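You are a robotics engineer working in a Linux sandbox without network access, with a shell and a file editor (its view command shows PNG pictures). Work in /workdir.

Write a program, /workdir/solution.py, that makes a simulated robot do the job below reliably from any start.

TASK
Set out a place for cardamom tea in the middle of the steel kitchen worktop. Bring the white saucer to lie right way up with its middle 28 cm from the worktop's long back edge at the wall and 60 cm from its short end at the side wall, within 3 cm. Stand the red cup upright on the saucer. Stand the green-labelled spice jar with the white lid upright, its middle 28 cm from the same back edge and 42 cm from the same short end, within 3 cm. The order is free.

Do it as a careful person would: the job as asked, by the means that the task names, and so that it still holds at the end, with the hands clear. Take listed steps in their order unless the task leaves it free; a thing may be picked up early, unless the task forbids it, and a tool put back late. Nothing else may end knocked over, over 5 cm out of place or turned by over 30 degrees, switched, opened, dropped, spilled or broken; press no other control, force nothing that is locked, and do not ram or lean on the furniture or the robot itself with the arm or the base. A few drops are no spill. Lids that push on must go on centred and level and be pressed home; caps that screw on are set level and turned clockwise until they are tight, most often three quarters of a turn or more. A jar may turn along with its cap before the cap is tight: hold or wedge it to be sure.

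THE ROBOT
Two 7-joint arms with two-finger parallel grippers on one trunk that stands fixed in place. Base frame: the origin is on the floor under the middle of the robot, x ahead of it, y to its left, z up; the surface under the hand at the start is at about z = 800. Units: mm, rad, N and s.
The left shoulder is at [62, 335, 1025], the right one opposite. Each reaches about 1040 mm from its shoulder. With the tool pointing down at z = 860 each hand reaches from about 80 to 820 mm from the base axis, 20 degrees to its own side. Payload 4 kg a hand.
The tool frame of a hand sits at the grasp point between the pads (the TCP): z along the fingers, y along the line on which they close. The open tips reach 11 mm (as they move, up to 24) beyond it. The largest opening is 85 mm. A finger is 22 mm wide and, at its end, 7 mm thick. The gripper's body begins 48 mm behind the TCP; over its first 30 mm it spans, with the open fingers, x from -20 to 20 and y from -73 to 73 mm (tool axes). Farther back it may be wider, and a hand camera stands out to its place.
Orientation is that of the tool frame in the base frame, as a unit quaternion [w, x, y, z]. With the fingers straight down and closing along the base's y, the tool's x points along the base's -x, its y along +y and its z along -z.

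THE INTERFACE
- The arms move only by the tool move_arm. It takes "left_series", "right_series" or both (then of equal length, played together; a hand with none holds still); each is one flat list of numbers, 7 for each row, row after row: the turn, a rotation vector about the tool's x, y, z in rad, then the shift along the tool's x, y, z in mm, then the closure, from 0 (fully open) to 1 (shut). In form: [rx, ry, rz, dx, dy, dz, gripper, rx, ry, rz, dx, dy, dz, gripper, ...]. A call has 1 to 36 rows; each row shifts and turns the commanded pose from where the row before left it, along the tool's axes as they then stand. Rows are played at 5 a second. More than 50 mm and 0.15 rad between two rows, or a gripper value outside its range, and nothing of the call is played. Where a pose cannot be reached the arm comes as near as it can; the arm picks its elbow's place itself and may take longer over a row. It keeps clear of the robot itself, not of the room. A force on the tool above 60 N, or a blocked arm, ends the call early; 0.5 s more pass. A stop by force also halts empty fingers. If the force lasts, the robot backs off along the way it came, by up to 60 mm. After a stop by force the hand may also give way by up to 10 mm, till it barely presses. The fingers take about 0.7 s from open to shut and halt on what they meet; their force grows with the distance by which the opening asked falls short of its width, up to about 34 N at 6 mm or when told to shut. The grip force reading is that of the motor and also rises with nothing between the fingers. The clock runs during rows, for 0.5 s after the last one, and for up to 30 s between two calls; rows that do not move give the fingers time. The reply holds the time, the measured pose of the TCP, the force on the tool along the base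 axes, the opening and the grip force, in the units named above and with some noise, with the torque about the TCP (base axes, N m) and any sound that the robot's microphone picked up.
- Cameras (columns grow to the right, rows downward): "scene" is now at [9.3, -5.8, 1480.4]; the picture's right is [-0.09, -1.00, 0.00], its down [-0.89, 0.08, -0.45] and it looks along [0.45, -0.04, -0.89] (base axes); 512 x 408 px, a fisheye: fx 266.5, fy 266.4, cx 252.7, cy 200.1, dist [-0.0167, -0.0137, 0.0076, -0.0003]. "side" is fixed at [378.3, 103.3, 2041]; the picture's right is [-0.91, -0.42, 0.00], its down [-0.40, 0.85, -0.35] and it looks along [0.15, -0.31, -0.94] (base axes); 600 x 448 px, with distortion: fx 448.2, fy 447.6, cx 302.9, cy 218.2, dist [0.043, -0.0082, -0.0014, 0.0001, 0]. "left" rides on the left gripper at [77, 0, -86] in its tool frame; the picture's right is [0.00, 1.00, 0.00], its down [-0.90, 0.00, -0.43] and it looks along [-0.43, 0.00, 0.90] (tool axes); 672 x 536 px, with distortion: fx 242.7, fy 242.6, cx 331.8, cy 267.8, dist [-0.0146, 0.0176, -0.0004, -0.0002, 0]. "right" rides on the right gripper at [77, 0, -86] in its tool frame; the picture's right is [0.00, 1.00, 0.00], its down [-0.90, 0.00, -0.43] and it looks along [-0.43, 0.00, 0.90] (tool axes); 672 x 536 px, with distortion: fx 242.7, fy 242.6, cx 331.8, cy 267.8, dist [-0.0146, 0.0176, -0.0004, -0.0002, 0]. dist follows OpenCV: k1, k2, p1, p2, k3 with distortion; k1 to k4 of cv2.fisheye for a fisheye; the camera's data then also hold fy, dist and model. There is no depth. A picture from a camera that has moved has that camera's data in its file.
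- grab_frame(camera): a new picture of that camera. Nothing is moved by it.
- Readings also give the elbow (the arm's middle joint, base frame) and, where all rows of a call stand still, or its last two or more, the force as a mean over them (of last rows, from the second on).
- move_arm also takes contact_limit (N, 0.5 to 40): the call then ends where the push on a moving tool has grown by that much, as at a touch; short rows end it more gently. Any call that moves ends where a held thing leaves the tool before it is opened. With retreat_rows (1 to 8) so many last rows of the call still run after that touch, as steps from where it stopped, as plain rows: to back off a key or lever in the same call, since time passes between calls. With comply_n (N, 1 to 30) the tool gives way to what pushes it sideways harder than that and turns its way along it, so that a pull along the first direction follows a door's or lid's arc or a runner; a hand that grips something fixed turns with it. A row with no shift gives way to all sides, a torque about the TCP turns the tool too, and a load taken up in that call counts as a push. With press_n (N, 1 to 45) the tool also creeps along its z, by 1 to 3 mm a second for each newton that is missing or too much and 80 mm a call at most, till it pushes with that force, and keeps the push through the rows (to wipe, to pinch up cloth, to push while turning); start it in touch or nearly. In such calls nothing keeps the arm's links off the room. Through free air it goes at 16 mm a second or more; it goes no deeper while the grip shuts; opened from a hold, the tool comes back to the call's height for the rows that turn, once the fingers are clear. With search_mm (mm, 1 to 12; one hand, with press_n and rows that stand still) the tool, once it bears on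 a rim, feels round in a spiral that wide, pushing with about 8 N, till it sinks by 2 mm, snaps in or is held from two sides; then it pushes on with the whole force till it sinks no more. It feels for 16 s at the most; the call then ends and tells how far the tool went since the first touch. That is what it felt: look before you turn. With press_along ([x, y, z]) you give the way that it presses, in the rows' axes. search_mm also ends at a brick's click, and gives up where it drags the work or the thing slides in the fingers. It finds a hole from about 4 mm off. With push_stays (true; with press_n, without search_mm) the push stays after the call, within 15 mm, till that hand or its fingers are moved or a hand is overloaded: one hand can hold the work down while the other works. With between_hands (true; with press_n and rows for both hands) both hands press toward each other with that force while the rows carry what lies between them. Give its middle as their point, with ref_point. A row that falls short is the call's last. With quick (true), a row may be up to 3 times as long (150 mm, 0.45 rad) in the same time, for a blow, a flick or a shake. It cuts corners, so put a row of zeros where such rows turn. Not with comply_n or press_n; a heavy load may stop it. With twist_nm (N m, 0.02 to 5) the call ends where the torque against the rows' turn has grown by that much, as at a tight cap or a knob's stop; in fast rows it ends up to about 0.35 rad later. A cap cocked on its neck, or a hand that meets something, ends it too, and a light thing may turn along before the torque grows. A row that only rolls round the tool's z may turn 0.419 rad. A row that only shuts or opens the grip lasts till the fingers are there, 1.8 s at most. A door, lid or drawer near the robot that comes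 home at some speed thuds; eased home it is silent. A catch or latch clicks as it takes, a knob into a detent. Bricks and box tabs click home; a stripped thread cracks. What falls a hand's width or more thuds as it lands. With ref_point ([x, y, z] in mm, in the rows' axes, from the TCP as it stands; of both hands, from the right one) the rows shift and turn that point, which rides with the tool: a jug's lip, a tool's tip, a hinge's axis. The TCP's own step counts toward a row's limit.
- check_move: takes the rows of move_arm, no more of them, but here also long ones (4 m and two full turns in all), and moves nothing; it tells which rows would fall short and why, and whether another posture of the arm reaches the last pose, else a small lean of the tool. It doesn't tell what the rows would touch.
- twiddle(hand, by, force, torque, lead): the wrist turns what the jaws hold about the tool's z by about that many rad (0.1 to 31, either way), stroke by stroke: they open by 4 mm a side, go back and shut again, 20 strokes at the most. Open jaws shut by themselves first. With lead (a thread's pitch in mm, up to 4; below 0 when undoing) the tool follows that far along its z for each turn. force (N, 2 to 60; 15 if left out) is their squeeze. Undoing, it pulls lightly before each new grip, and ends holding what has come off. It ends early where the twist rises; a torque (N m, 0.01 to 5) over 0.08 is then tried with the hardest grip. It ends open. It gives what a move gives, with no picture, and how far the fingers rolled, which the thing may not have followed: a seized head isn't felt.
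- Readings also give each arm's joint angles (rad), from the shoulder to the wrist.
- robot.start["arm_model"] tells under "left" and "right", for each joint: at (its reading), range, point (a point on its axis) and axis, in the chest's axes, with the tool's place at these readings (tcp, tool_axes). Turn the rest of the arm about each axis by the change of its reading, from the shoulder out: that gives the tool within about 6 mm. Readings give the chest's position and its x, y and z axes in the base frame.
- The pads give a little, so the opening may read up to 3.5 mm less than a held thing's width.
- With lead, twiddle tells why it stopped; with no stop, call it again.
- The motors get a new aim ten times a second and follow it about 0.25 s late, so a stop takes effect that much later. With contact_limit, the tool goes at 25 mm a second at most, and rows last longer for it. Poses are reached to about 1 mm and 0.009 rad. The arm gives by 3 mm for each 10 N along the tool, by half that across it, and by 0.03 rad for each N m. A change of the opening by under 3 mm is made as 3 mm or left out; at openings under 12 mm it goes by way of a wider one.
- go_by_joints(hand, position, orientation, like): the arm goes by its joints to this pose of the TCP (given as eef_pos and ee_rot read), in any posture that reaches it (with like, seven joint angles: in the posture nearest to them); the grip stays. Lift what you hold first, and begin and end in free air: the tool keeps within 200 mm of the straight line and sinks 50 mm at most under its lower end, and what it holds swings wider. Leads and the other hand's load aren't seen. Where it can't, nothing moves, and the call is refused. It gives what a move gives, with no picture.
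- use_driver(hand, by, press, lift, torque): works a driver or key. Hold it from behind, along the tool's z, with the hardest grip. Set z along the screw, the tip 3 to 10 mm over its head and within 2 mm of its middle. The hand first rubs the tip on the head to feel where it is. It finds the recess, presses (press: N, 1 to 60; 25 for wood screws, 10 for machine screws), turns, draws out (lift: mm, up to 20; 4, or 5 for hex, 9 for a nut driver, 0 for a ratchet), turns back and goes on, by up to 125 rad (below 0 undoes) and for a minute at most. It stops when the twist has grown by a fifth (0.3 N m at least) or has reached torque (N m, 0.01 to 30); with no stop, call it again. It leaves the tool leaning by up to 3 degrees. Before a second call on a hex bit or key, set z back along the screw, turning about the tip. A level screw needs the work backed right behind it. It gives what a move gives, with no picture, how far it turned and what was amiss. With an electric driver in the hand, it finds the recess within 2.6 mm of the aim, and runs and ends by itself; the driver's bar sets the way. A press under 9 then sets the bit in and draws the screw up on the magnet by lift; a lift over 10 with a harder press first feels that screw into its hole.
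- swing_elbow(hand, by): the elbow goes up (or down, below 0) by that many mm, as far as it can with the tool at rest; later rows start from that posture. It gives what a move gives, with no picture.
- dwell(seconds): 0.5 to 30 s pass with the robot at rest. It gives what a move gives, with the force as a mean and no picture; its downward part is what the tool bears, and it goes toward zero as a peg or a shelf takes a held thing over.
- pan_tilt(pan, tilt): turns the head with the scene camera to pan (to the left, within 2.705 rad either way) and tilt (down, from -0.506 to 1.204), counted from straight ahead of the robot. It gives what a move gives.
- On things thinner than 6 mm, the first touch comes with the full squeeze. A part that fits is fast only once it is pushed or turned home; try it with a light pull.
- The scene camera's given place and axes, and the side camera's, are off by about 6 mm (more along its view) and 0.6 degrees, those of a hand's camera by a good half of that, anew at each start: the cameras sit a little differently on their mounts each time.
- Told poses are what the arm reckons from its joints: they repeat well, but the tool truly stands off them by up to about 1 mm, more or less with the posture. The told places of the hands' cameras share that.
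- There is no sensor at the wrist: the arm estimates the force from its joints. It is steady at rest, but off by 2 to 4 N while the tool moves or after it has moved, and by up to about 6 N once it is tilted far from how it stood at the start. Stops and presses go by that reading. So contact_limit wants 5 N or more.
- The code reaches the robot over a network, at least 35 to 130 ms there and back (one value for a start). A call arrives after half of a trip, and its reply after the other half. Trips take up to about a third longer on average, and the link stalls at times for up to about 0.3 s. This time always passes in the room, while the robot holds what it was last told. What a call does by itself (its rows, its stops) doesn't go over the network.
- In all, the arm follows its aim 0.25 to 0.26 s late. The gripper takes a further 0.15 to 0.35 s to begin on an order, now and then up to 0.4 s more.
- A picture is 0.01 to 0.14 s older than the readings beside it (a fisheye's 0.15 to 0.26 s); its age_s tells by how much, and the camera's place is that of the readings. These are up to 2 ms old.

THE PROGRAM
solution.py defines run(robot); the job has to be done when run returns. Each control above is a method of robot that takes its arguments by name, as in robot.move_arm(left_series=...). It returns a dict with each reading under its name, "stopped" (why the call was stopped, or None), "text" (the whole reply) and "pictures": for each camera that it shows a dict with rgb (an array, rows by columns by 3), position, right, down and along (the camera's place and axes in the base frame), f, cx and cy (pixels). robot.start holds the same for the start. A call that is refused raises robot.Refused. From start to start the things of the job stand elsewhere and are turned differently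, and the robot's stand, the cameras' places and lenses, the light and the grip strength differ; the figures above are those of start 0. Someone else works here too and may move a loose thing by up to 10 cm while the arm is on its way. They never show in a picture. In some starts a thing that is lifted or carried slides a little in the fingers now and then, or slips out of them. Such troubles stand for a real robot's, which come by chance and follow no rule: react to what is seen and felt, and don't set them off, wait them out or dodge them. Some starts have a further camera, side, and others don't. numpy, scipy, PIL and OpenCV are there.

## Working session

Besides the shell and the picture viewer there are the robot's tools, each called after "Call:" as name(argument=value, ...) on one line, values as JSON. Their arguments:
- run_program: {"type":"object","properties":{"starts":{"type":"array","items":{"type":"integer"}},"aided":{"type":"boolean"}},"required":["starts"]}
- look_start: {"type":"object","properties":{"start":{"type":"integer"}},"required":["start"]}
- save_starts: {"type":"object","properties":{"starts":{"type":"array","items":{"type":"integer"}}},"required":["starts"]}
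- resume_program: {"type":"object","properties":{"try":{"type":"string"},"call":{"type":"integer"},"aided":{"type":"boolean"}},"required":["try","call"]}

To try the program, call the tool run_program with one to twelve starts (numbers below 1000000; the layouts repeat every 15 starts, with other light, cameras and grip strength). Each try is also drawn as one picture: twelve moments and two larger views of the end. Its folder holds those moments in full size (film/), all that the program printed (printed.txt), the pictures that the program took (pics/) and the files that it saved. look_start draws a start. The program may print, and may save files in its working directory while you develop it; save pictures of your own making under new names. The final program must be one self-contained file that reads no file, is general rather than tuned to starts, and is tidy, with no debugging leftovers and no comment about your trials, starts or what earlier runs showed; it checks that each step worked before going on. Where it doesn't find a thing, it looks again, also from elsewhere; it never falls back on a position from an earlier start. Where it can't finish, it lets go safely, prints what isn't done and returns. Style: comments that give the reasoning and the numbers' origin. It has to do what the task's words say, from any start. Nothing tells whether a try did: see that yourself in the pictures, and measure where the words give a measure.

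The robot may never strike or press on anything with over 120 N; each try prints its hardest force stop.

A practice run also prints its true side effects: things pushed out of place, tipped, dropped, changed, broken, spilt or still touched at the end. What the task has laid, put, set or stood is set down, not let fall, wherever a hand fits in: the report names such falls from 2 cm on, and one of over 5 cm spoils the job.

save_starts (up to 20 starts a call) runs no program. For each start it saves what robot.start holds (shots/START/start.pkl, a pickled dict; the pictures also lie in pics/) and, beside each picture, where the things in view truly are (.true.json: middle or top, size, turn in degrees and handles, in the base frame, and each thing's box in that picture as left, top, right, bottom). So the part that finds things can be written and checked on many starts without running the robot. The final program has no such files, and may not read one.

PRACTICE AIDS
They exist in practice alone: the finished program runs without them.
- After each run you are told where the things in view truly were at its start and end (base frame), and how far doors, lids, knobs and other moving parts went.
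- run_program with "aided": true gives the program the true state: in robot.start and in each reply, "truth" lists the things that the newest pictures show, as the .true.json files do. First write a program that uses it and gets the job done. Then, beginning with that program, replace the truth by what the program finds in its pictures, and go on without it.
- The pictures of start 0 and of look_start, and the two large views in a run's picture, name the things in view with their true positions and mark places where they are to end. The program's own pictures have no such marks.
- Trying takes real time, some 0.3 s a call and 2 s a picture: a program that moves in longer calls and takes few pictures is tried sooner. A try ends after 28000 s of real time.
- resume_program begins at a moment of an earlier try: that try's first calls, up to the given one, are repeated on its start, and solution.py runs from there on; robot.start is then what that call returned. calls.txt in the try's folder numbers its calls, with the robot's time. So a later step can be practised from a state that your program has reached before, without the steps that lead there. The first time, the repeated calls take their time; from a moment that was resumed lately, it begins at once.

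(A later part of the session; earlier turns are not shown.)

Call:
run_program(starts=[105,106,107,108,109,110,111,112,113,114,115,116])

```text
start 105: the program ran to its end; ended at 166 s after 83 calls; force stops 0; side effects: none; picture: runs/013_start105/film.png
truly, at the start (base frame, mm): saucer middle [778.0, 19.0, 808.0], turned -43.0 degrees; kitchen counter top [730.0, -300.0, 800.0], turned -90.0 degrees; cup middle [511.0, -551.0, 845.0], turned -91.0 degrees; cardamom jar middle [722.0, -802.0, 845.0], turned -64.0 degrees; dish cloth middle [657.0, 174.0, 1373.0], its own corners [[640.0, 280.0, 1374.0], [645.0, 73.0, 1397.0], [661.0, 62.0, 1276.0], [664.0, 281.0, 1276.0]], 18% lying open; intercom handset middle [948.0, 210.0, 1120.0], turned -90.0 degrees
truly, at the end (base frame, mm): saucer middle [717.0, -251.0, 808.0], turned -58.0 degrees; kitchen counter top [730.0, -300.0, 800.0], turned -90.0 degrees; cup middle [717.0, -253.0, 849.0], turned -91.0 degrees; cardamom jar middle [718.0, -433.0, 845.0], turned -64.0 degrees; hand soap bottle middle [920.0, -368.0, 885.0], turned -90.0 degrees; left tall wall cupboard door middle [740.0, -253.0, 1714.0], turned to 0.0 degrees (shut 0.0, open 105.0)
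truly, parts that move: left tall wall cupboard door turns from 0 (shut) to 105 (open) degrees: 0 at the start, 0 to 0 on the way, 0 at the end; right small wall cupboard door turns from 0 (shut) to 105 (open) degrees: 0 at the start, 0 to 0 on the way, 0 at the end; right pantry door turns from 0 (shut) to 105 (open) degrees: 0 at the start, 0 to 0 on the way, 0 at the end

start 106: the program ran to its end; ended at 174 s after 89 calls; force stops 0; side effects: none; picture: runs/013_start106/film.png
truly, at the start (base frame, mm): saucer middle [605.0, -211.0, 808.0], turned 71.0 degrees; kitchen counter top [730.0, -450.0, 800.0], turned -90.0 degrees; cup middle [528.0, -511.0, 845.0], turned -161.0 degrees; cardamom jar middle [692.0, -828.0, 845.0], turned -144.0 degrees; dish cloth middle [657.0, 24.0, 1373.0], its own corners [[640.0, 130.0, 1374.0], [645.0, -77.0, 1397.0], [661.0, -88.0, 1276.0], [664.0, 131.0, 1276.0]], 18% lying open
truly, at the end (base frame, mm): saucer middle [718.0, -400.0, 808.0], turned 57.0 degrees; kitchen counter top [730.0, -450.0, 800.0], turned -90.0 degrees; cup middle [716.0, -401.0, 849.0], turned -160.0 degrees; cardamom jar middle [719.0, -581.0, 845.0], turned -128.0 degrees; hand soap bottle middle [920.0, -532.0, 885.0], turned -90.0 degrees
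truly, parts that move: left pantry door turns from 0 (shut) to 105 (open) degrees: 0 at the start, 0 to 0 on the way, 0 at the end
Planning again: the cup is not where it was

start 107: the program ran to its end; ended at 158 s after 77 calls; force stops 0; side effects: none; picture: runs/013_start107/film.png
truly, at the start (base frame, mm): saucer middle [175.0, 655.0, 808.0], turned -104.0 degrees; kitchen counter top [500.0, 780.0, 800.0], turned 0.0 degrees; cup middle [538.0, 648.0, 845.0], turned 9.0 degrees; cardamom jar middle [701.0, 670.0, 845.0], turned -88.0 degrees; hand soap bottle middle [395.0, 970.0, 885.0], turned 0.0 degrees; intercom handset middle [-10.0, 997.0, 1120.0], turned 0.0 degrees; dish cloth middle [26.0, 707.0, 1373.0], its own corners [[-80.0, 690.0, 1374.0], [127.0, 695.0, 1397.0], [138.0, 711.0, 1276.0], [-81.0, 714.0, 1276.0]], 18% lying open
truly, at the end (base frame, mm): saucer middle [448.0, 773.0, 808.0], turned 170.0 degrees; kitchen counter top [500.0, 780.0, 800.0], turned 0.0 degrees; cup middle [449.0, 774.0, 849.0], turned 9.0 degrees; cardamom jar middle [629.0, 770.0, 845.0], turned -69.0 degrees
truly, parts that move: left pantry door turns from 0 (shut) to 105 (open) degrees: 0 at the start, 0 to 0 on the way, 0 at the end

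start 108: the program ran to its end; ended at 167 s after 86 calls; force stops 0; side effects: none; picture: runs/013_start108/film.png
truly, at the start (base frame, mm): saucer middle [600.0, -176.0, 808.0], turned 157.0 degrees; kitchen counter top [730.0, -450.0, 800.0], turned -90.0 degrees; cup middle [558.0, -466.0, 845.0], turned 51.0 degrees; cardamom jar middle [635.0, -626.0, 845.0], turned -70.0 degrees; dish cloth middle [657.0, 24.0, 1373.0], its own corners [[640.0, 130.0, 1374.0], [645.0, -77.0, 1397.0], [661.0, -88.0, 1276.0], [664.0, 131.0, 1276.0]], 18% lying open
truly, at the end (base frame, mm): saucer middle [722.0, -402.0, 808.0], turned 139.0 degrees; kitchen counter top [730.0, -450.0, 800.0], turned -90.0 degrees; cup middle [722.0, -402.0, 849.0], turned 51.0 degrees; cardamom jar middle [720.0, -581.0, 845.0], turned -70.0 degrees; hand soap bottle middle [862.0, -450.0, 885.0], turned -90.0 degrees; tea glass middle [620.0, 700.0, 843.0], turned -90.0 degrees
truly, parts that move: left pantry door turns from 0 (shut) to 105 (open) degrees: 0 at the start, 0 to 0 on the way, 0 at the end

start 109: the program ran to its end; ended at 162 s after 85 calls; force stops 0; side effects: none; picture: runs/013_start109/film.png
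truly, at the start (base frame, mm): saucer middle [608.0, -179.0, 808.0], turned 169.0 degrees; kitchen counter top [730.0, -300.0, 800.0], turned -90.0 degrees; cup middle [733.0, -574.0, 845.0], turned -115.0 degrees; cardamom jar middle [534.0, -779.0, 845.0], turned 124.0 degrees
truly, at the end (base frame, mm): saucer middle [720.0, -254.0, 808.0], turned 170.0 degrees; kitchen counter top [730.0, -300.0, 800.0], turned -90.0 degrees; cup middle [720.0, -254.0, 849.0], turned -115.0 degrees; cardamom jar middle [721.0, -435.0, 845.0], turned 123.0 degrees; saucer middle [860.0, -730.0, 1464.0], turned -90.0 degrees; tea glass middle [830.0, -390.0, 1499.0], turned -90.0 degrees; hand soap bottle middle [920.0, -465.0, 885.0], turned -90.0 degrees; tea glass middle [830.0, -310.0, 1499.0], turned -90.0 degrees
truly, parts that move: left pantry door turns from 0 (shut) to 105 (open) degrees: 0 at the start, 0 to 0 on the way, 0 at the end

start 110: the program ran to its end; ended at 177 s after 88 calls; force stops 0; side effects: none; picture: runs/013_start110/film.png
truly, at the start (base frame, mm): saucer middle [128.0, 748.0, 808.0], turned 103.0 degrees; kitchen counter top [550.0, 780.0, 800.0], turned 0.0 degrees; cup middle [325.0, 825.0, 845.0], turned 41.0 degrees; cardamom jar middle [603.0, 565.0, 845.0], turned -93.0 degrees; intercom handset middle [40.0, 997.0, 1120.0], turned 0.0 degrees; hand soap bottle middle [360.0, 970.0, 885.0], turned 0.0 degrees; dish cloth middle [49.0, 715.0, 1378.0], its own corners [[-36.0, 675.0, 1385.0], [153.0, 696.0, 1360.0], [82.0, 811.0, 1336.0], [-62.0, 705.0, 1297.0]], 33% lying open; kitchen tap lever middle [-281.0, 947.0, 844.0], turned to -0.0 degrees (shut 0.0, open 55.0)
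truly, at the end (base frame, mm): saucer middle [503.0, 773.0, 808.0], turned 47.0 degrees; kitchen counter top [550.0, 780.0, 800.0], turned 0.0 degrees; cup middle [502.0, 772.0, 849.0], turned 11.0 degrees; cardamom jar middle [682.0, 772.0, 845.0], turned -93.0 degrees
truly, parts that move: kitchen tap lever turns from 0 (shut) to 55 (open) degrees: -0 at the start, -0 to -0 on the way, -0 at the end; left pantry door turns from 0 (shut) to 105 (open) degrees: 0 at the start, 0 to 0 on the way, 0 at the end

start 111: the program ran to its end; ended at 218 s after 104 calls; force stops 0; side effects: none; picture: runs/013_start111/film.png
truly, at the start (base frame, mm): saucer middle [590.0, 458.0, 808.0], turned -44.0 degrees; kitchen counter top [870.0, 163.0, 800.0], turned -45.0 degrees; cup middle [752.0, 81.0, 845.0], turned 136.0 degrees; cardamom jar middle [940.0, -180.0, 845.0], turned -19.0 degrees; dish cloth middle [482.0, 446.0, 1373.0], its own corners [[395.0, 509.0, 1374.0], [545.0, 366.0, 1397.0], [564.0, 370.0, 1276.0], [412.0, 527.0, 1276.0]], 18% lying open; intercom handset middle [663.0, 677.0, 1120.0], turned -45.0 degrees
truly, at the end (base frame, mm): saucer middle [827.0, 186.0, 808.0], turned -151.0 degrees; kitchen counter top [870.0, 163.0, 800.0], turned -45.0 degrees; cup middle [827.0, 186.0, 849.0], turned 133.0 degrees; cardamom jar middle [954.0, 58.0, 845.0], turned -24.0 degrees
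truly, parts that move: right pantry door turns from 0 (shut) to 105 (open) degrees: 0 at the start, 0 to 0 on the way, 0 at the end
Planning again: the jar slipped
Planning again: the cup is not where it was

start 112: the program ran to its end; ended at 166 s after 79 calls; force stops 0; side effects: none; picture: runs/013_start112/film.png
truly, at the start (base frame, mm): saucer middle [724.0, -72.0, 808.0], turned 91.0 degrees; kitchen counter top [730.0, -300.0, 800.0], turned -90.0 degrees; cup middle [670.0, -356.0, 845.0], turned 0.0 degrees; cardamom jar middle [678.0, -805.0, 845.0], turned -1.0 degrees; dish cloth middle [657.0, 174.0, 1373.0], its own corners [[640.0, 280.0, 1374.0], [645.0, 73.0, 1397.0], [661.0, 62.0, 1276.0], [664.0, 281.0, 1276.0]], 18% lying open
truly, at the end (base frame, mm): saucer middle [716.0, -256.0, 808.0], turned 91.0 degrees; kitchen counter top [730.0, -300.0, 800.0], turned -90.0 degrees; cup middle [715.0, -257.0, 849.0], turned 0.0 degrees; cardamom jar middle [716.0, -436.0, 845.0], turned 15.0 degrees; left tall wall cupboard door middle [740.0, -253.0, 1714.0], turned to 0.0 degrees (shut 0.0, open 105.0); hand soap bottle middle [920.0, -461.0, 885.0], turned -90.0 degrees
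truly, parts that move: left tall wall cupboard door turns from 0 (shut) to 105 (open) degrees: 0 at the start, 0 to 0 on the way, 0 at the end

start 113: the program ran to its end; ended at 195 s after 104 calls; force stops 0; side effects: none; picture: runs/013_start113/film.png
truly, at the start (base frame, mm): saucer middle [607.0, -76.0, 808.0], turned -169.0 degrees; kitchen counter top [730.0, -300.0, 800.0], turned -90.0 degrees; cup middle [712.0, -550.0, 845.0], turned -81.0 degrees; cardamom jar middle [752.0, -744.0, 845.0], turned 109.0 degrees; kitchen tap lever middle [897.0, 531.0, 844.0], turned to -0.0 degrees (shut 0.0, open 55.0); cup middle [710.0, 440.0, 1429.0], turned -90.0 degrees; cup middle [705.0, 530.0, 1426.0], turned -90.0 degrees; cup middle [705.0, 355.0, 1423.0], turned -90.0 degrees; tea glass middle [620.0, 850.0, 843.0], turned -90.0 degrees
truly, at the end (base frame, mm): saucer middle [715.0, -250.0, 808.0], turned -178.0 degrees; kitchen counter top [730.0, -300.0, 800.0], turned -90.0 degrees; cup middle [714.0, -251.0, 849.0], turned -66.0 degrees; cardamom jar middle [717.0, -429.0, 845.0], turned 94.0 degrees; kitchen tap lever middle [897.0, 531.0, 844.0], turned to -0.0 degrees (shut 0.0, open 55.0); cup middle [705.0, 355.0, 1423.0], turned -90.0 degrees; tea glass middle [620.0, 850.0, 843.0], turned -90.0 degrees; saucer middle [860.0, -730.0, 1464.0], turned -90.0 degrees
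truly, parts that move: kitchen tap lever turns from 0 (shut) to 55 (open) degrees: -0 at the start, -0 to -0 on the way, -0 at the end; left pantry door turns from 0 (shut) to 105 (open) degrees: 0 at the start, 0 to 0 on the way, 0 at the end

start 114: the program ran to its end; ended at 169 s after 83 calls; force stops 0; side effects: none; picture: runs/013_start114/film.png
truly, at the start (base frame, mm): saucer middle [527.0, -35.0, 808.0], turned -5.0 degrees; kitchen counter top [730.0, -300.0, 800.0], turned -90.0 degrees; cup middle [712.0, -575.0, 845.0], turned -6.0 degrees; cardamom jar middle [540.0, -784.0, 845.0], turned 158.0 degrees
truly, at the end (base frame, mm): saucer middle [717.0, -240.0, 808.0], turned -18.0 degrees; kitchen counter top [730.0, -300.0, 800.0], turned -90.0 degrees; cup middle [719.0, -240.0, 849.0], turned 25.0 degrees; cardamom jar middle [725.0, -428.0, 845.0], turned 173.0 degrees; hand soap bottle middle [920.0, -346.0, 885.0], turned -90.0 degrees
truly, parts that move: left pantry door turns from 0 (shut) to 105 (open) degrees: 0 at the start, 0 to 0 on the way, 0 at the end
Planning again: the jar is not where it was

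start 115: the program ran to its end; ended at 169 s after 75 calls; force stops 0; side effects: none; picture: runs/013_start115/film.png
truly, at the start (base frame, mm): saucer middle [646.0, 184.0, 808.0], turned 154.0 degrees; kitchen counter top [870.0, 163.0, 800.0], turned -45.0 degrees; cup middle [901.0, 17.0, 845.0], turned 148.0 degrees; cardamom jar middle [933.0, -93.0, 845.0], turned -143.0 degrees; dish cloth middle [483.0, 446.0, 1373.0], its own corners [[396.0, 509.0, 1374.0], [546.0, 366.0, 1397.0], [565.0, 370.0, 1276.0], [412.0, 526.0, 1276.0]], 18% lying open
truly, at the end (base frame, mm): saucer middle [828.0, 194.0, 808.0], turned 154.0 degrees; kitchen counter top [870.0, 163.0, 800.0], turned -45.0 degrees; cup middle [825.0, 194.0, 849.0], turned 163.0 degrees; cardamom jar middle [956.0, 67.0, 845.0], turned -128.0 degrees; hand soap bottle middle [1038.0, 263.0, 885.0], turned -45.0 degrees; left tall wall cupboard door middle [843.0, 203.0, 1714.0], turned to 0.0 degrees (shut 0.0, open 105.0)
truly, parts that move: left tall wall cupboard door turns from 0 (shut) to 105 (open) degrees: 0 at the start, 0 to 0 on the way, 0 at the end; left pantry door turns from 0 (shut) to 105 (open) degrees: 0 at the start, 0 to 0 on the way, 0 at the end; right tall wall cupboard door turns from 0 (shut) to 105 (open) degrees: 0 at the start, 0 to 0 on the way, 0 at the end; right pantry door turns from 0 (shut) to 105 (open) degrees: 0 at the start, 0 to 0 on the way, 0 at the end

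start 116: the program ran to its end; ended at 190 s after 97 calls; force stops 0; side effects: none; picture: runs/013_start116/film.png
truly, at the start (base frame, mm): saucer middle [631.0, -184.0, 808.0], turned 107.0 degrees; kitchen counter top [780.0, -550.0, 800.0], turned -90.0 degrees; cup middle [626.0, -412.0, 845.0], turned 94.0 degrees; cardamom jar middle [657.0, -688.0, 845.0], turned 65.0 degrees; dish cloth middle [707.0, -76.0, 1373.0], its own corners [[690.0, 30.0, 1374.0], [695.0, -177.0, 1397.0], [711.0, -188.0, 1276.0], [714.0, 31.0, 1276.0]], 18% lying open
truly, at the end (base frame, mm): saucer middle [773.0, -497.0, 808.0], turned 57.0 degrees; kitchen counter top [780.0, -550.0, 800.0], turned -90.0 degrees; cup middle [775.0, -497.0, 849.0], turned 108.0 degrees; cardamom jar middle [773.0, -678.0, 845.0], turned 65.0 degrees; tea glass middle [670.0, 600.0, 843.0], turned -90.0 degrees
truly, parts that move: left pantry door turns from 0 (shut) to 105 (open) degrees: 0 at the start, 0 to 0 on the way, 0 at the end
```

```bash
cd /workdir && wc -l solution.py && md5sum solution.py && ls runs | tail -20 && grep -nE "open\(|truth|imwrite|pickle|start [0-9]+|trial" solution.py | head
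```

```text
1708 solution.py
522e86d56b1381991e56110a9541865b  solution.py
009_start56
009_start58
010_start46
010_start47
010_start50
010_start55
011_start44
012_start36
013_start105
013_start106
013_start107
013_start108
013_start109
013_start110
013_start111
013_start112
013_start113
013_start114
013_start115
013_start116
1182:    def trial(self, arm, joints, poses, openings, name, lenient):
1184:        a cost (inf if it fails) and the postures passed at the poses.  A lenient trial has laxer
1232:        return self.trial(plan.arm, joints, poses, [loose] + [held] * (len(poses) - 2) + [loose],
```

Call:
run_program(starts=[117,118,119,120,121,122,123,124,125,126,127,128])

```text
start 117: the program ran to its end; ended at 167 s after 87 calls; force stops 0; side effects: none; picture: runs/014_start117/film.png
truly, at the start (base frame, mm): saucer middle [591.0, 311.0, 808.0], turned -135.0 degrees; kitchen counter top [870.0, 163.0, 800.0], turned -45.0 degrees; cup middle [710.0, 144.0, 845.0], turned -167.0 degrees; cardamom jar middle [998.0, 7.0, 845.0], turned -95.0 degrees; dish cloth middle [483.0, 446.0, 1373.0], its own corners [[396.0, 509.0, 1374.0], [546.0, 366.0, 1397.0], [565.0, 370.0, 1276.0], [412.0, 526.0, 1276.0]], 18% lying open; cup middle [389.0, 608.0, 1423.0], turned -45.0 degrees; intercom handset middle [663.0, 677.0, 1120.0], turned -45.0 degrees; cup middle [332.0, 672.0, 1429.0], turned -45.0 degrees
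truly, at the end (base frame, mm): saucer middle [820.0, 195.0, 808.0], turned -163.0 degrees; kitchen counter top [870.0, 163.0, 800.0], turned -45.0 degrees; cup middle [820.0, 195.0, 849.0], turned -168.0 degrees; cardamom jar middle [950.0, 64.0, 845.0], turned -95.0 degrees; hand soap bottle middle [927.0, 374.0, 885.0], turned -45.0 degrees; saucer middle [1266.0, -49.0, 1464.0], turned -45.0 degrees; tea glass middle [891.0, 283.0, 1499.0], turned -45.0 degrees; tea glass middle [834.0, 339.0, 1499.0], turned -45.0 degrees
Planning again: the cup slipped

start 118: the program ran to its end; ended at 166 s after 78 calls; force stops 0; side effects: none; picture: runs/014_start118/film.png
truly, at the start (base frame, mm): saucer middle [720.0, 66.0, 808.0], turned -95.0 degrees; kitchen counter top [730.0, -300.0, 800.0], turned -90.0 degrees; cup middle [540.0, -296.0, 845.0], turned -24.0 degrees; cardamom jar middle [646.0, -742.0, 845.0], turned 20.0 degrees; tea glass middle [620.0, 850.0, 843.0], turned -90.0 degrees; cup middle [705.0, 530.0, 1426.0], turned -90.0 degrees; kitchen tap lever middle [897.0, 531.0, 844.0], turned to -0.0 degrees (shut 0.0, open 55.0); hand soap bottle middle [857.0, -300.0, 885.0], turned -90.0 degrees; cup middle [710.0, 440.0, 1429.0], turned -90.0 degrees
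truly, at the end (base frame, mm): saucer middle [716.0, -250.0, 808.0], turned -111.0 degrees; kitchen counter top [730.0, -300.0, 800.0], turned -90.0 degrees; cup middle [716.0, -250.0, 849.0], turned -8.0 degrees; cardamom jar middle [716.0, -429.0, 845.0], turned 50.0 degrees; hand soap bottle middle [857.0, -300.0, 885.0], turned -90.0 degrees; dish cloth middle [657.0, 174.0, 1373.0], its own corners [[640.0, 280.0, 1374.0], [645.0, 73.0, 1397.0], [661.0, 62.0, 1276.0], [664.0, 281.0, 1276.0]], 18% lying open
truly, parts that move: kitchen tap lever turns from 0 (shut) to 55 (open) degrees: -0 at the start, -0 to -0 on the way, -0 at the end
Planning again: no free way for the left arm

start 119: the program ran to its end; ended at 199 s after 83 calls; force stops 0; side effects: none; picture: runs/014_start119/film.png
truly, at the start (base frame, mm): saucer middle [473.0, 416.0, 808.0], turned 152.0 degrees; kitchen counter top [870.0, 163.0, 800.0], turned -45.0 degrees; cup middle [635.0, 239.0, 845.0], turned 153.0 degrees; cardamom jar middle [950.0, -200.0, 845.0], turned -17.0 degrees; dish cloth middle [483.0, 446.0, 1373.0], its own corners [[396.0, 509.0, 1374.0], [546.0, 366.0, 1397.0], [565.0, 370.0, 1276.0], [412.0, 526.0, 1276.0]], 18% lying open; intercom handset middle [663.0, 677.0, 1120.0], turned -45.0 degrees
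truly, at the end (base frame, mm): saucer middle [829.0, 192.0, 808.0], turned 172.0 degrees; kitchen counter top [870.0, 163.0, 800.0], turned -45.0 degrees; cup middle [830.0, 192.0, 849.0], turned 149.0 degrees; cardamom jar middle [958.0, 64.0, 845.0], turned -2.0 degrees; left tall wall cupboard door middle [843.0, 203.0, 1714.0], turned to 0.0 degrees (shut 0.0, open 105.0); tea glass middle [834.0, 339.0, 1499.0], turned -45.0 degrees; tea glass middle [948.0, 226.0, 1499.0], turned -45.0 degrees; dish cloth middle [483.0, 446.0, 1373.0], its own corners [[396.0, 509.0, 1374.0], [546.0, 366.0, 1397.0], [565.0, 370.0, 1276.0], [412.0, 526.0, 1276.0]], 18% lying open; tea glass middle [1004.0, 170.0, 1499.0], turned -45.0 degrees
truly, parts that move: right pantry door turns from 0 (shut) to 105 (open) degrees: 0 at the start, 0 to 0 on the way, 0 at the end; right tall wall cupboard door turns from 0 (shut) to 105 (open) degrees: 0 at the start, 0 to 0 on the way, 0 at the end; left tall wall cupboard door turns from 0 (shut) to 105 (open) degrees: 0 at the start, 0 to 0 on the way, 0 at the end
Planning again: no free way for the left arm
Planning again: no free way for the left arm
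Planning again: no free way for the left arm
Planning again: no free way for the left arm
Planning again: no free way for the left arm
Planning again: no free way for the left arm

start 120: the program ran to its end; ended at 193 s after 102 calls; force stops 0; side effects: none; picture: runs/014_start120/film.png
truly, at the start (base frame, mm): saucer middle [778.0, 19.0, 808.0], turned -43.0 degrees; kitchen counter top [730.0, -300.0, 800.0], turned -90.0 degrees; cup middle [511.0, -551.0, 845.0], turned -91.0 degrees; cardamom jar middle [722.0, -802.0, 845.0], turned -64.0 degrees
truly, at the end (base frame, mm): saucer middle [712.0, -251.0, 808.0], turned 3.0 degrees; kitchen counter top [730.0, -300.0, 800.0], turned -90.0 degrees; cup middle [712.0, -251.0, 849.0], turned -45.0 degrees; cardamom jar middle [713.0, -431.0, 845.0], turned -64.0 degrees; hand soap bottle middle [920.0, -368.0, 885.0], turned -90.0 degrees
truly, parts that move: right small wall cupboard door turns from 0 (shut) to 105 (open) degrees: 0 at the start, 0 to 0 on the way, 0 at the end; left small wall cupboard door turns from 0 (shut) to 105 (open) degrees: 0 at the start, 0 to 0 on the way, 0 at the end; right pantry door turns from 0 (shut) to 105 (open) degrees: 0 at the start, 0 to 0 on the way, 0 at the end
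Planning again: the saucer did not follow the fingertips

start 121: the program ran to its end; ended at 186 s after 97 calls; force stops 0; side effects: none; picture: runs/014_start121/film.png
truly, at the start (base frame, mm): saucer middle [605.0, -211.0, 808.0], turned 71.0 degrees; kitchen counter top [730.0, -450.0, 800.0], turned -90.0 degrees; cup middle [528.0, -511.0, 845.0], turned -161.0 degrees; cardamom jar middle [692.0, -828.0, 845.0], turned -144.0 degrees; dish cloth middle [657.0, 24.0, 1373.0], its own corners [[640.0, 130.0, 1374.0], [645.0, -77.0, 1397.0], [661.0, -88.0, 1276.0], [664.0, 131.0, 1276.0]], 18% lying open
truly, at the end (base frame, mm): saucer middle [717.0, -400.0, 808.0], turned 71.0 degrees; kitchen counter top [730.0, -450.0, 800.0], turned -90.0 degrees; cup middle [718.0, -401.0, 849.0], turned -161.0 degrees; cardamom jar middle [719.0, -581.0, 845.0], turned -134.0 degrees; saucer middle [860.0, -880.0, 1464.0], turned -90.0 degrees
truly, parts that move: left pantry door turns from 0 (shut) to 105 (open) degrees: 0 at the start, 0 to 0 on the way, 0 at the end
Planning again: the jar slipped
Planning again: the cup is not where it was

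start 122: the program ran to its end; ended at 161 s after 81 calls; force stops 0; side effects: none; picture: runs/014_start122/film.png
truly, at the start (base frame, mm): saucer middle [175.0, 655.0, 808.0], turned -104.0 degrees; kitchen counter top [500.0, 780.0, 800.0], turned 0.0 degrees; cup middle [538.0, 648.0, 845.0], turned 9.0 degrees; cardamom jar middle [701.0, 670.0, 845.0], turned -88.0 degrees; intercom handset middle [-10.0, 997.0, 1120.0], turned 0.0 degrees; hand soap bottle middle [395.0, 970.0, 885.0], turned 0.0 degrees; dish cloth middle [3.0, 707.0, 1372.0], its own corners [[-94.0, 682.0, 1380.0], [106.0, 701.0, 1375.0], [38.0, 754.0, 1294.0], [-107.0, 709.0, 1283.0]], 22% lying open; kitchen tap lever middle [-331.0, 947.0, 844.0], turned to -0.0 degrees (shut 0.0, open 55.0)
truly, at the end (base frame, mm): saucer middle [450.0, 769.0, 808.0], turned 172.0 degrees; kitchen counter top [500.0, 780.0, 800.0], turned 0.0 degrees; cup middle [449.0, 769.0, 849.0], turned 24.0 degrees; cardamom jar middle [628.0, 767.0, 845.0], turned -71.0 degrees
truly, parts that move: kitchen tap lever turns from 0 (shut) to 55 (open) degrees: -0 at the start, -0 to -0 on the way, -0 at the end; left pantry door turns from 0 (shut) to 105 (open) degrees: 0 at the start, 0 to 0 on the way, 0 at the end
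Planning again: the jar slipped

start 123: the program ran to its end; ended at 201 s after 113 calls; force stops 0; side effects: none; picture: runs/014_start123/film.png
truly, at the start (base frame, mm): saucer middle [600.0, -176.0, 808.0], turned 157.0 degrees; kitchen counter top [730.0, -450.0, 800.0], turned -90.0 degrees; cup middle [558.0, -466.0, 845.0], turned 51.0 degrees; cardamom jar middle [635.0, -626.0, 845.0], turned -70.0 degrees; dish cloth middle [657.0, 24.0, 1373.0], its own corners [[640.0, 130.0, 1374.0], [645.0, -77.0, 1397.0], [661.0, -88.0, 1276.0], [664.0, 131.0, 1276.0]], 18% lying open; hand soap bottle middle [862.0, -450.0, 885.0], turned -90.0 degrees
truly, at the end (base frame, mm): saucer middle [718.0, -404.0, 808.0], turned 130.0 degrees; kitchen counter top [730.0, -450.0, 800.0], turned -90.0 degrees; cup middle [719.0, -403.0, 849.0], turned 50.0 degrees; cardamom jar middle [720.0, -582.0, 845.0], turned -70.0 degrees; hand soap bottle middle [862.0, -450.0, 885.0], turned -90.0 degrees; tea glass middle [620.0, 700.0, 843.0], turned -90.0 degrees
truly, parts that move: left pantry door turns from 0 (shut) to 105 (open) degrees: 0 at the start, 0 to 0 on the way, 0 at the end
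Planning again: the cup slipped

start 124: the program ran to its end; ended at 161 s after 87 calls; force stops 0; side effects: none; picture: runs/014_start124/film.png
truly, at the start (base frame, mm): saucer middle [608.0, -179.0, 808.0], turned 169.0 degrees; kitchen counter top [730.0, -300.0, 800.0], turned -90.0 degrees; cup middle [733.0, -574.0, 845.0], turned -115.0 degrees; cardamom jar middle [534.0, -779.0, 845.0], turned 124.0 degrees
truly, at the end (base frame, mm): saucer middle [713.0, -246.0, 808.0], turned 171.0 degrees; kitchen counter top [730.0, -300.0, 800.0], turned -90.0 degrees; cup middle [714.0, -249.0, 849.0], turned -115.0 degrees; cardamom jar middle [716.0, -427.0, 845.0], turned 138.0 degrees; tea glass middle [830.0, -470.0, 1499.0], turned -90.0 degrees; saucer middle [860.0, -730.0, 1464.0], turned -90.0 degrees; hand soap bottle middle [920.0, -465.0, 885.0], turned -90.0 degrees; tea glass middle [830.0, -310.0, 1499.0], turned -90.0 degrees
truly, parts that move: left pantry door turns from 0 (shut) to 105 (open) degrees: 0 at the start, 0 to 0 on the way, 0 at the end

start 125: the program ran to its end; ended at 166 s after 90 calls; force stops 0; side effects: none; picture: runs/014_start125/film.png
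truly, at the start (base frame, mm): saucer middle [128.0, 748.0, 808.0], turned 103.0 degrees; kitchen counter top [550.0, 780.0, 800.0], turned 0.0 degrees; cup middle [325.0, 825.0, 845.0], turned 41.0 degrees; cardamom jar middle [603.0, 565.0, 845.0], turned -93.0 degrees; intercom handset middle [40.0, 997.0, 1120.0], turned 0.0 degrees; hand soap bottle middle [360.0, 970.0, 885.0], turned 0.0 degrees; dish cloth middle [52.0, 712.0, 1379.0], its own corners [[-32.0, 689.0, 1377.0], [156.0, 694.0, 1362.0], [41.0, 765.0, 1341.0], [-47.0, 702.0, 1290.0]], 29% lying open; kitchen tap lever middle [-281.0, 947.0, 844.0], turned to -0.0 degrees (shut 0.0, open 55.0)
truly, at the end (base frame, mm): saucer middle [505.0, 771.0, 808.0], turned 42.0 degrees; kitchen counter top [550.0, 780.0, 800.0], turned 0.0 degrees; cup middle [506.0, 772.0, 849.0], turned 11.0 degrees; cardamom jar middle [684.0, 770.0, 845.0], turned -66.0 degrees; hand soap bottle middle [360.0, 970.0, 885.0], turned 0.0 degrees
truly, parts that move: kitchen tap lever turns from 0 (shut) to 55 (open) degrees: -0 at the start, -0 to -0 on the way, -0 at the end; left pantry door turns from 0 (shut) to 105 (open) degrees: 0 at the start, 0 to 0 on the way, 0 at the end
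Planning again: the jar is not where it was

start 126: the program ran to its end; ended at 177 s after 85 calls; force stops 0; side effects: none; picture: runs/014_start126/film.png
truly, at the start (base frame, mm): saucer middle [590.0, 457.0, 808.0], turned -44.0 degrees; kitchen counter top [870.0, 163.0, 800.0], turned -45.0 degrees; cup middle [752.0, 81.0, 845.0], turned 136.0 degrees; cardamom jar middle [940.0, -180.0, 845.0], turned -19.0 degrees; dish cloth middle [483.0, 446.0, 1373.0], its own corners [[396.0, 509.0, 1374.0], [546.0, 366.0, 1397.0], [565.0, 370.0, 1276.0], [412.0, 526.0, 1276.0]], 18% lying open; cup middle [389.0, 608.0, 1423.0], turned -45.0 degrees; intercom handset middle [663.0, 677.0, 1120.0], turned -45.0 degrees; cup middle [332.0, 672.0, 1429.0], turned -45.0 degrees
truly, at the end (base frame, mm): saucer middle [825.0, 192.0, 808.0], turned -149.0 degrees; kitchen counter top [870.0, 163.0, 800.0], turned -45.0 degrees; cup middle [825.0, 193.0, 849.0], turned 151.0 degrees; cardamom jar middle [951.0, 64.0, 845.0], turned 0.0 degrees
truly, parts that move: right pantry door turns from 0 (shut) to 105 (open) degrees: 0 at the start, 0 to 0 on the way, 0 at the end

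start 127: the program ran to its end; ended at 166 s after 81 calls; force stops 0; side effects: none; picture: runs/014_start127/film.png
truly, at the start (base frame, mm): saucer middle [724.0, -72.0, 808.0], turned 91.0 degrees; kitchen counter top [730.0, -300.0, 800.0], turned -90.0 degrees; cup middle [670.0, -356.0, 845.0], turned 0.0 degrees; cardamom jar middle [678.0, -805.0, 845.0], turned -1.0 degrees; dish cloth middle [657.0, 174.0, 1373.0], its own corners [[640.0, 280.0, 1374.0], [645.0, 73.0, 1397.0], [661.0, 62.0, 1276.0], [664.0, 281.0, 1276.0]], 18% lying open
truly, at the end (base frame, mm): saucer middle [725.0, -249.0, 808.0], turned 91.0 degrees; kitchen counter top [730.0, -300.0, 800.0], turned -90.0 degrees; cup middle [724.0, -250.0, 849.0], turned 0.0 degrees; cardamom jar middle [726.0, -432.0, 845.0], turned 14.0 degrees; hand soap bottle middle [920.0, -461.0, 885.0], turned -90.0 degrees
truly, parts that move: kitchen tap lever turns from 0 (shut) to 55 (open) degrees: -0 at the start, -0 to -0 on the way, -0 at the end; left tall wall cupboard door turns from 0 (shut) to 105 (open) degrees: 0 at the start, 0 to 0 on the way, 0 at the end
Planning again: no free way for the right arm

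start 128: the program ran to its end; ended at 172 s after 100 calls; force stops 0; side effects: none; picture: runs/014_start128/film.png
truly, at the start (base frame, mm): saucer middle [607.0, -76.0, 808.0], turned -169.0 degrees; kitchen counter top [730.0, -300.0, 800.0], turned -90.0 degrees; cup middle [712.0, -550.0, 845.0], turned -81.0 degrees; cardamom jar middle [752.0, -744.0, 845.0], turned 109.0 degrees; kitchen tap lever middle [897.0, 531.0, 844.0], turned to -0.0 degrees (shut 0.0, open 55.0); cup middle [705.0, 530.0, 1426.0], turned -90.0 degrees; cup middle [710.0, 440.0, 1429.0], turned -90.0 degrees; tea glass middle [620.0, 850.0, 843.0], turned -90.0 degrees; cup middle [705.0, 355.0, 1423.0], turned -90.0 degrees
truly, at the end (base frame, mm): saucer middle [723.0, -250.0, 808.0], turned 179.0 degrees; kitchen counter top [730.0, -300.0, 800.0], turned -90.0 degrees; cup middle [722.0, -249.0, 849.0], turned -67.0 degrees; cardamom jar middle [724.0, -428.0, 845.0], turned 110.0 degrees; hand soap bottle middle [920.0, -499.0, 885.0], turned -90.0 degrees; kitchen tap lever middle [897.0, 531.0, 844.0], turned to -0.0 degrees (shut 0.0, open 55.0); cup middle [710.0, 440.0, 1429.0], turned -90.0 degrees; tea glass middle [620.0, 850.0, 843.0], turned -90.0 degrees; cup middle [705.0, 355.0, 1423.0], turned -90.0 degrees
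truly, parts that move: kitchen tap lever turns from 0 (shut) to 55 (open) degrees: -0 at the start, -0 to -0 on the way, -0 at the end; left pantry door turns from 0 (shut) to 105 (open) degrees: 0 at the start, 0 to 0 on the way, 0 at the end
Planning again: the jar slipped
```

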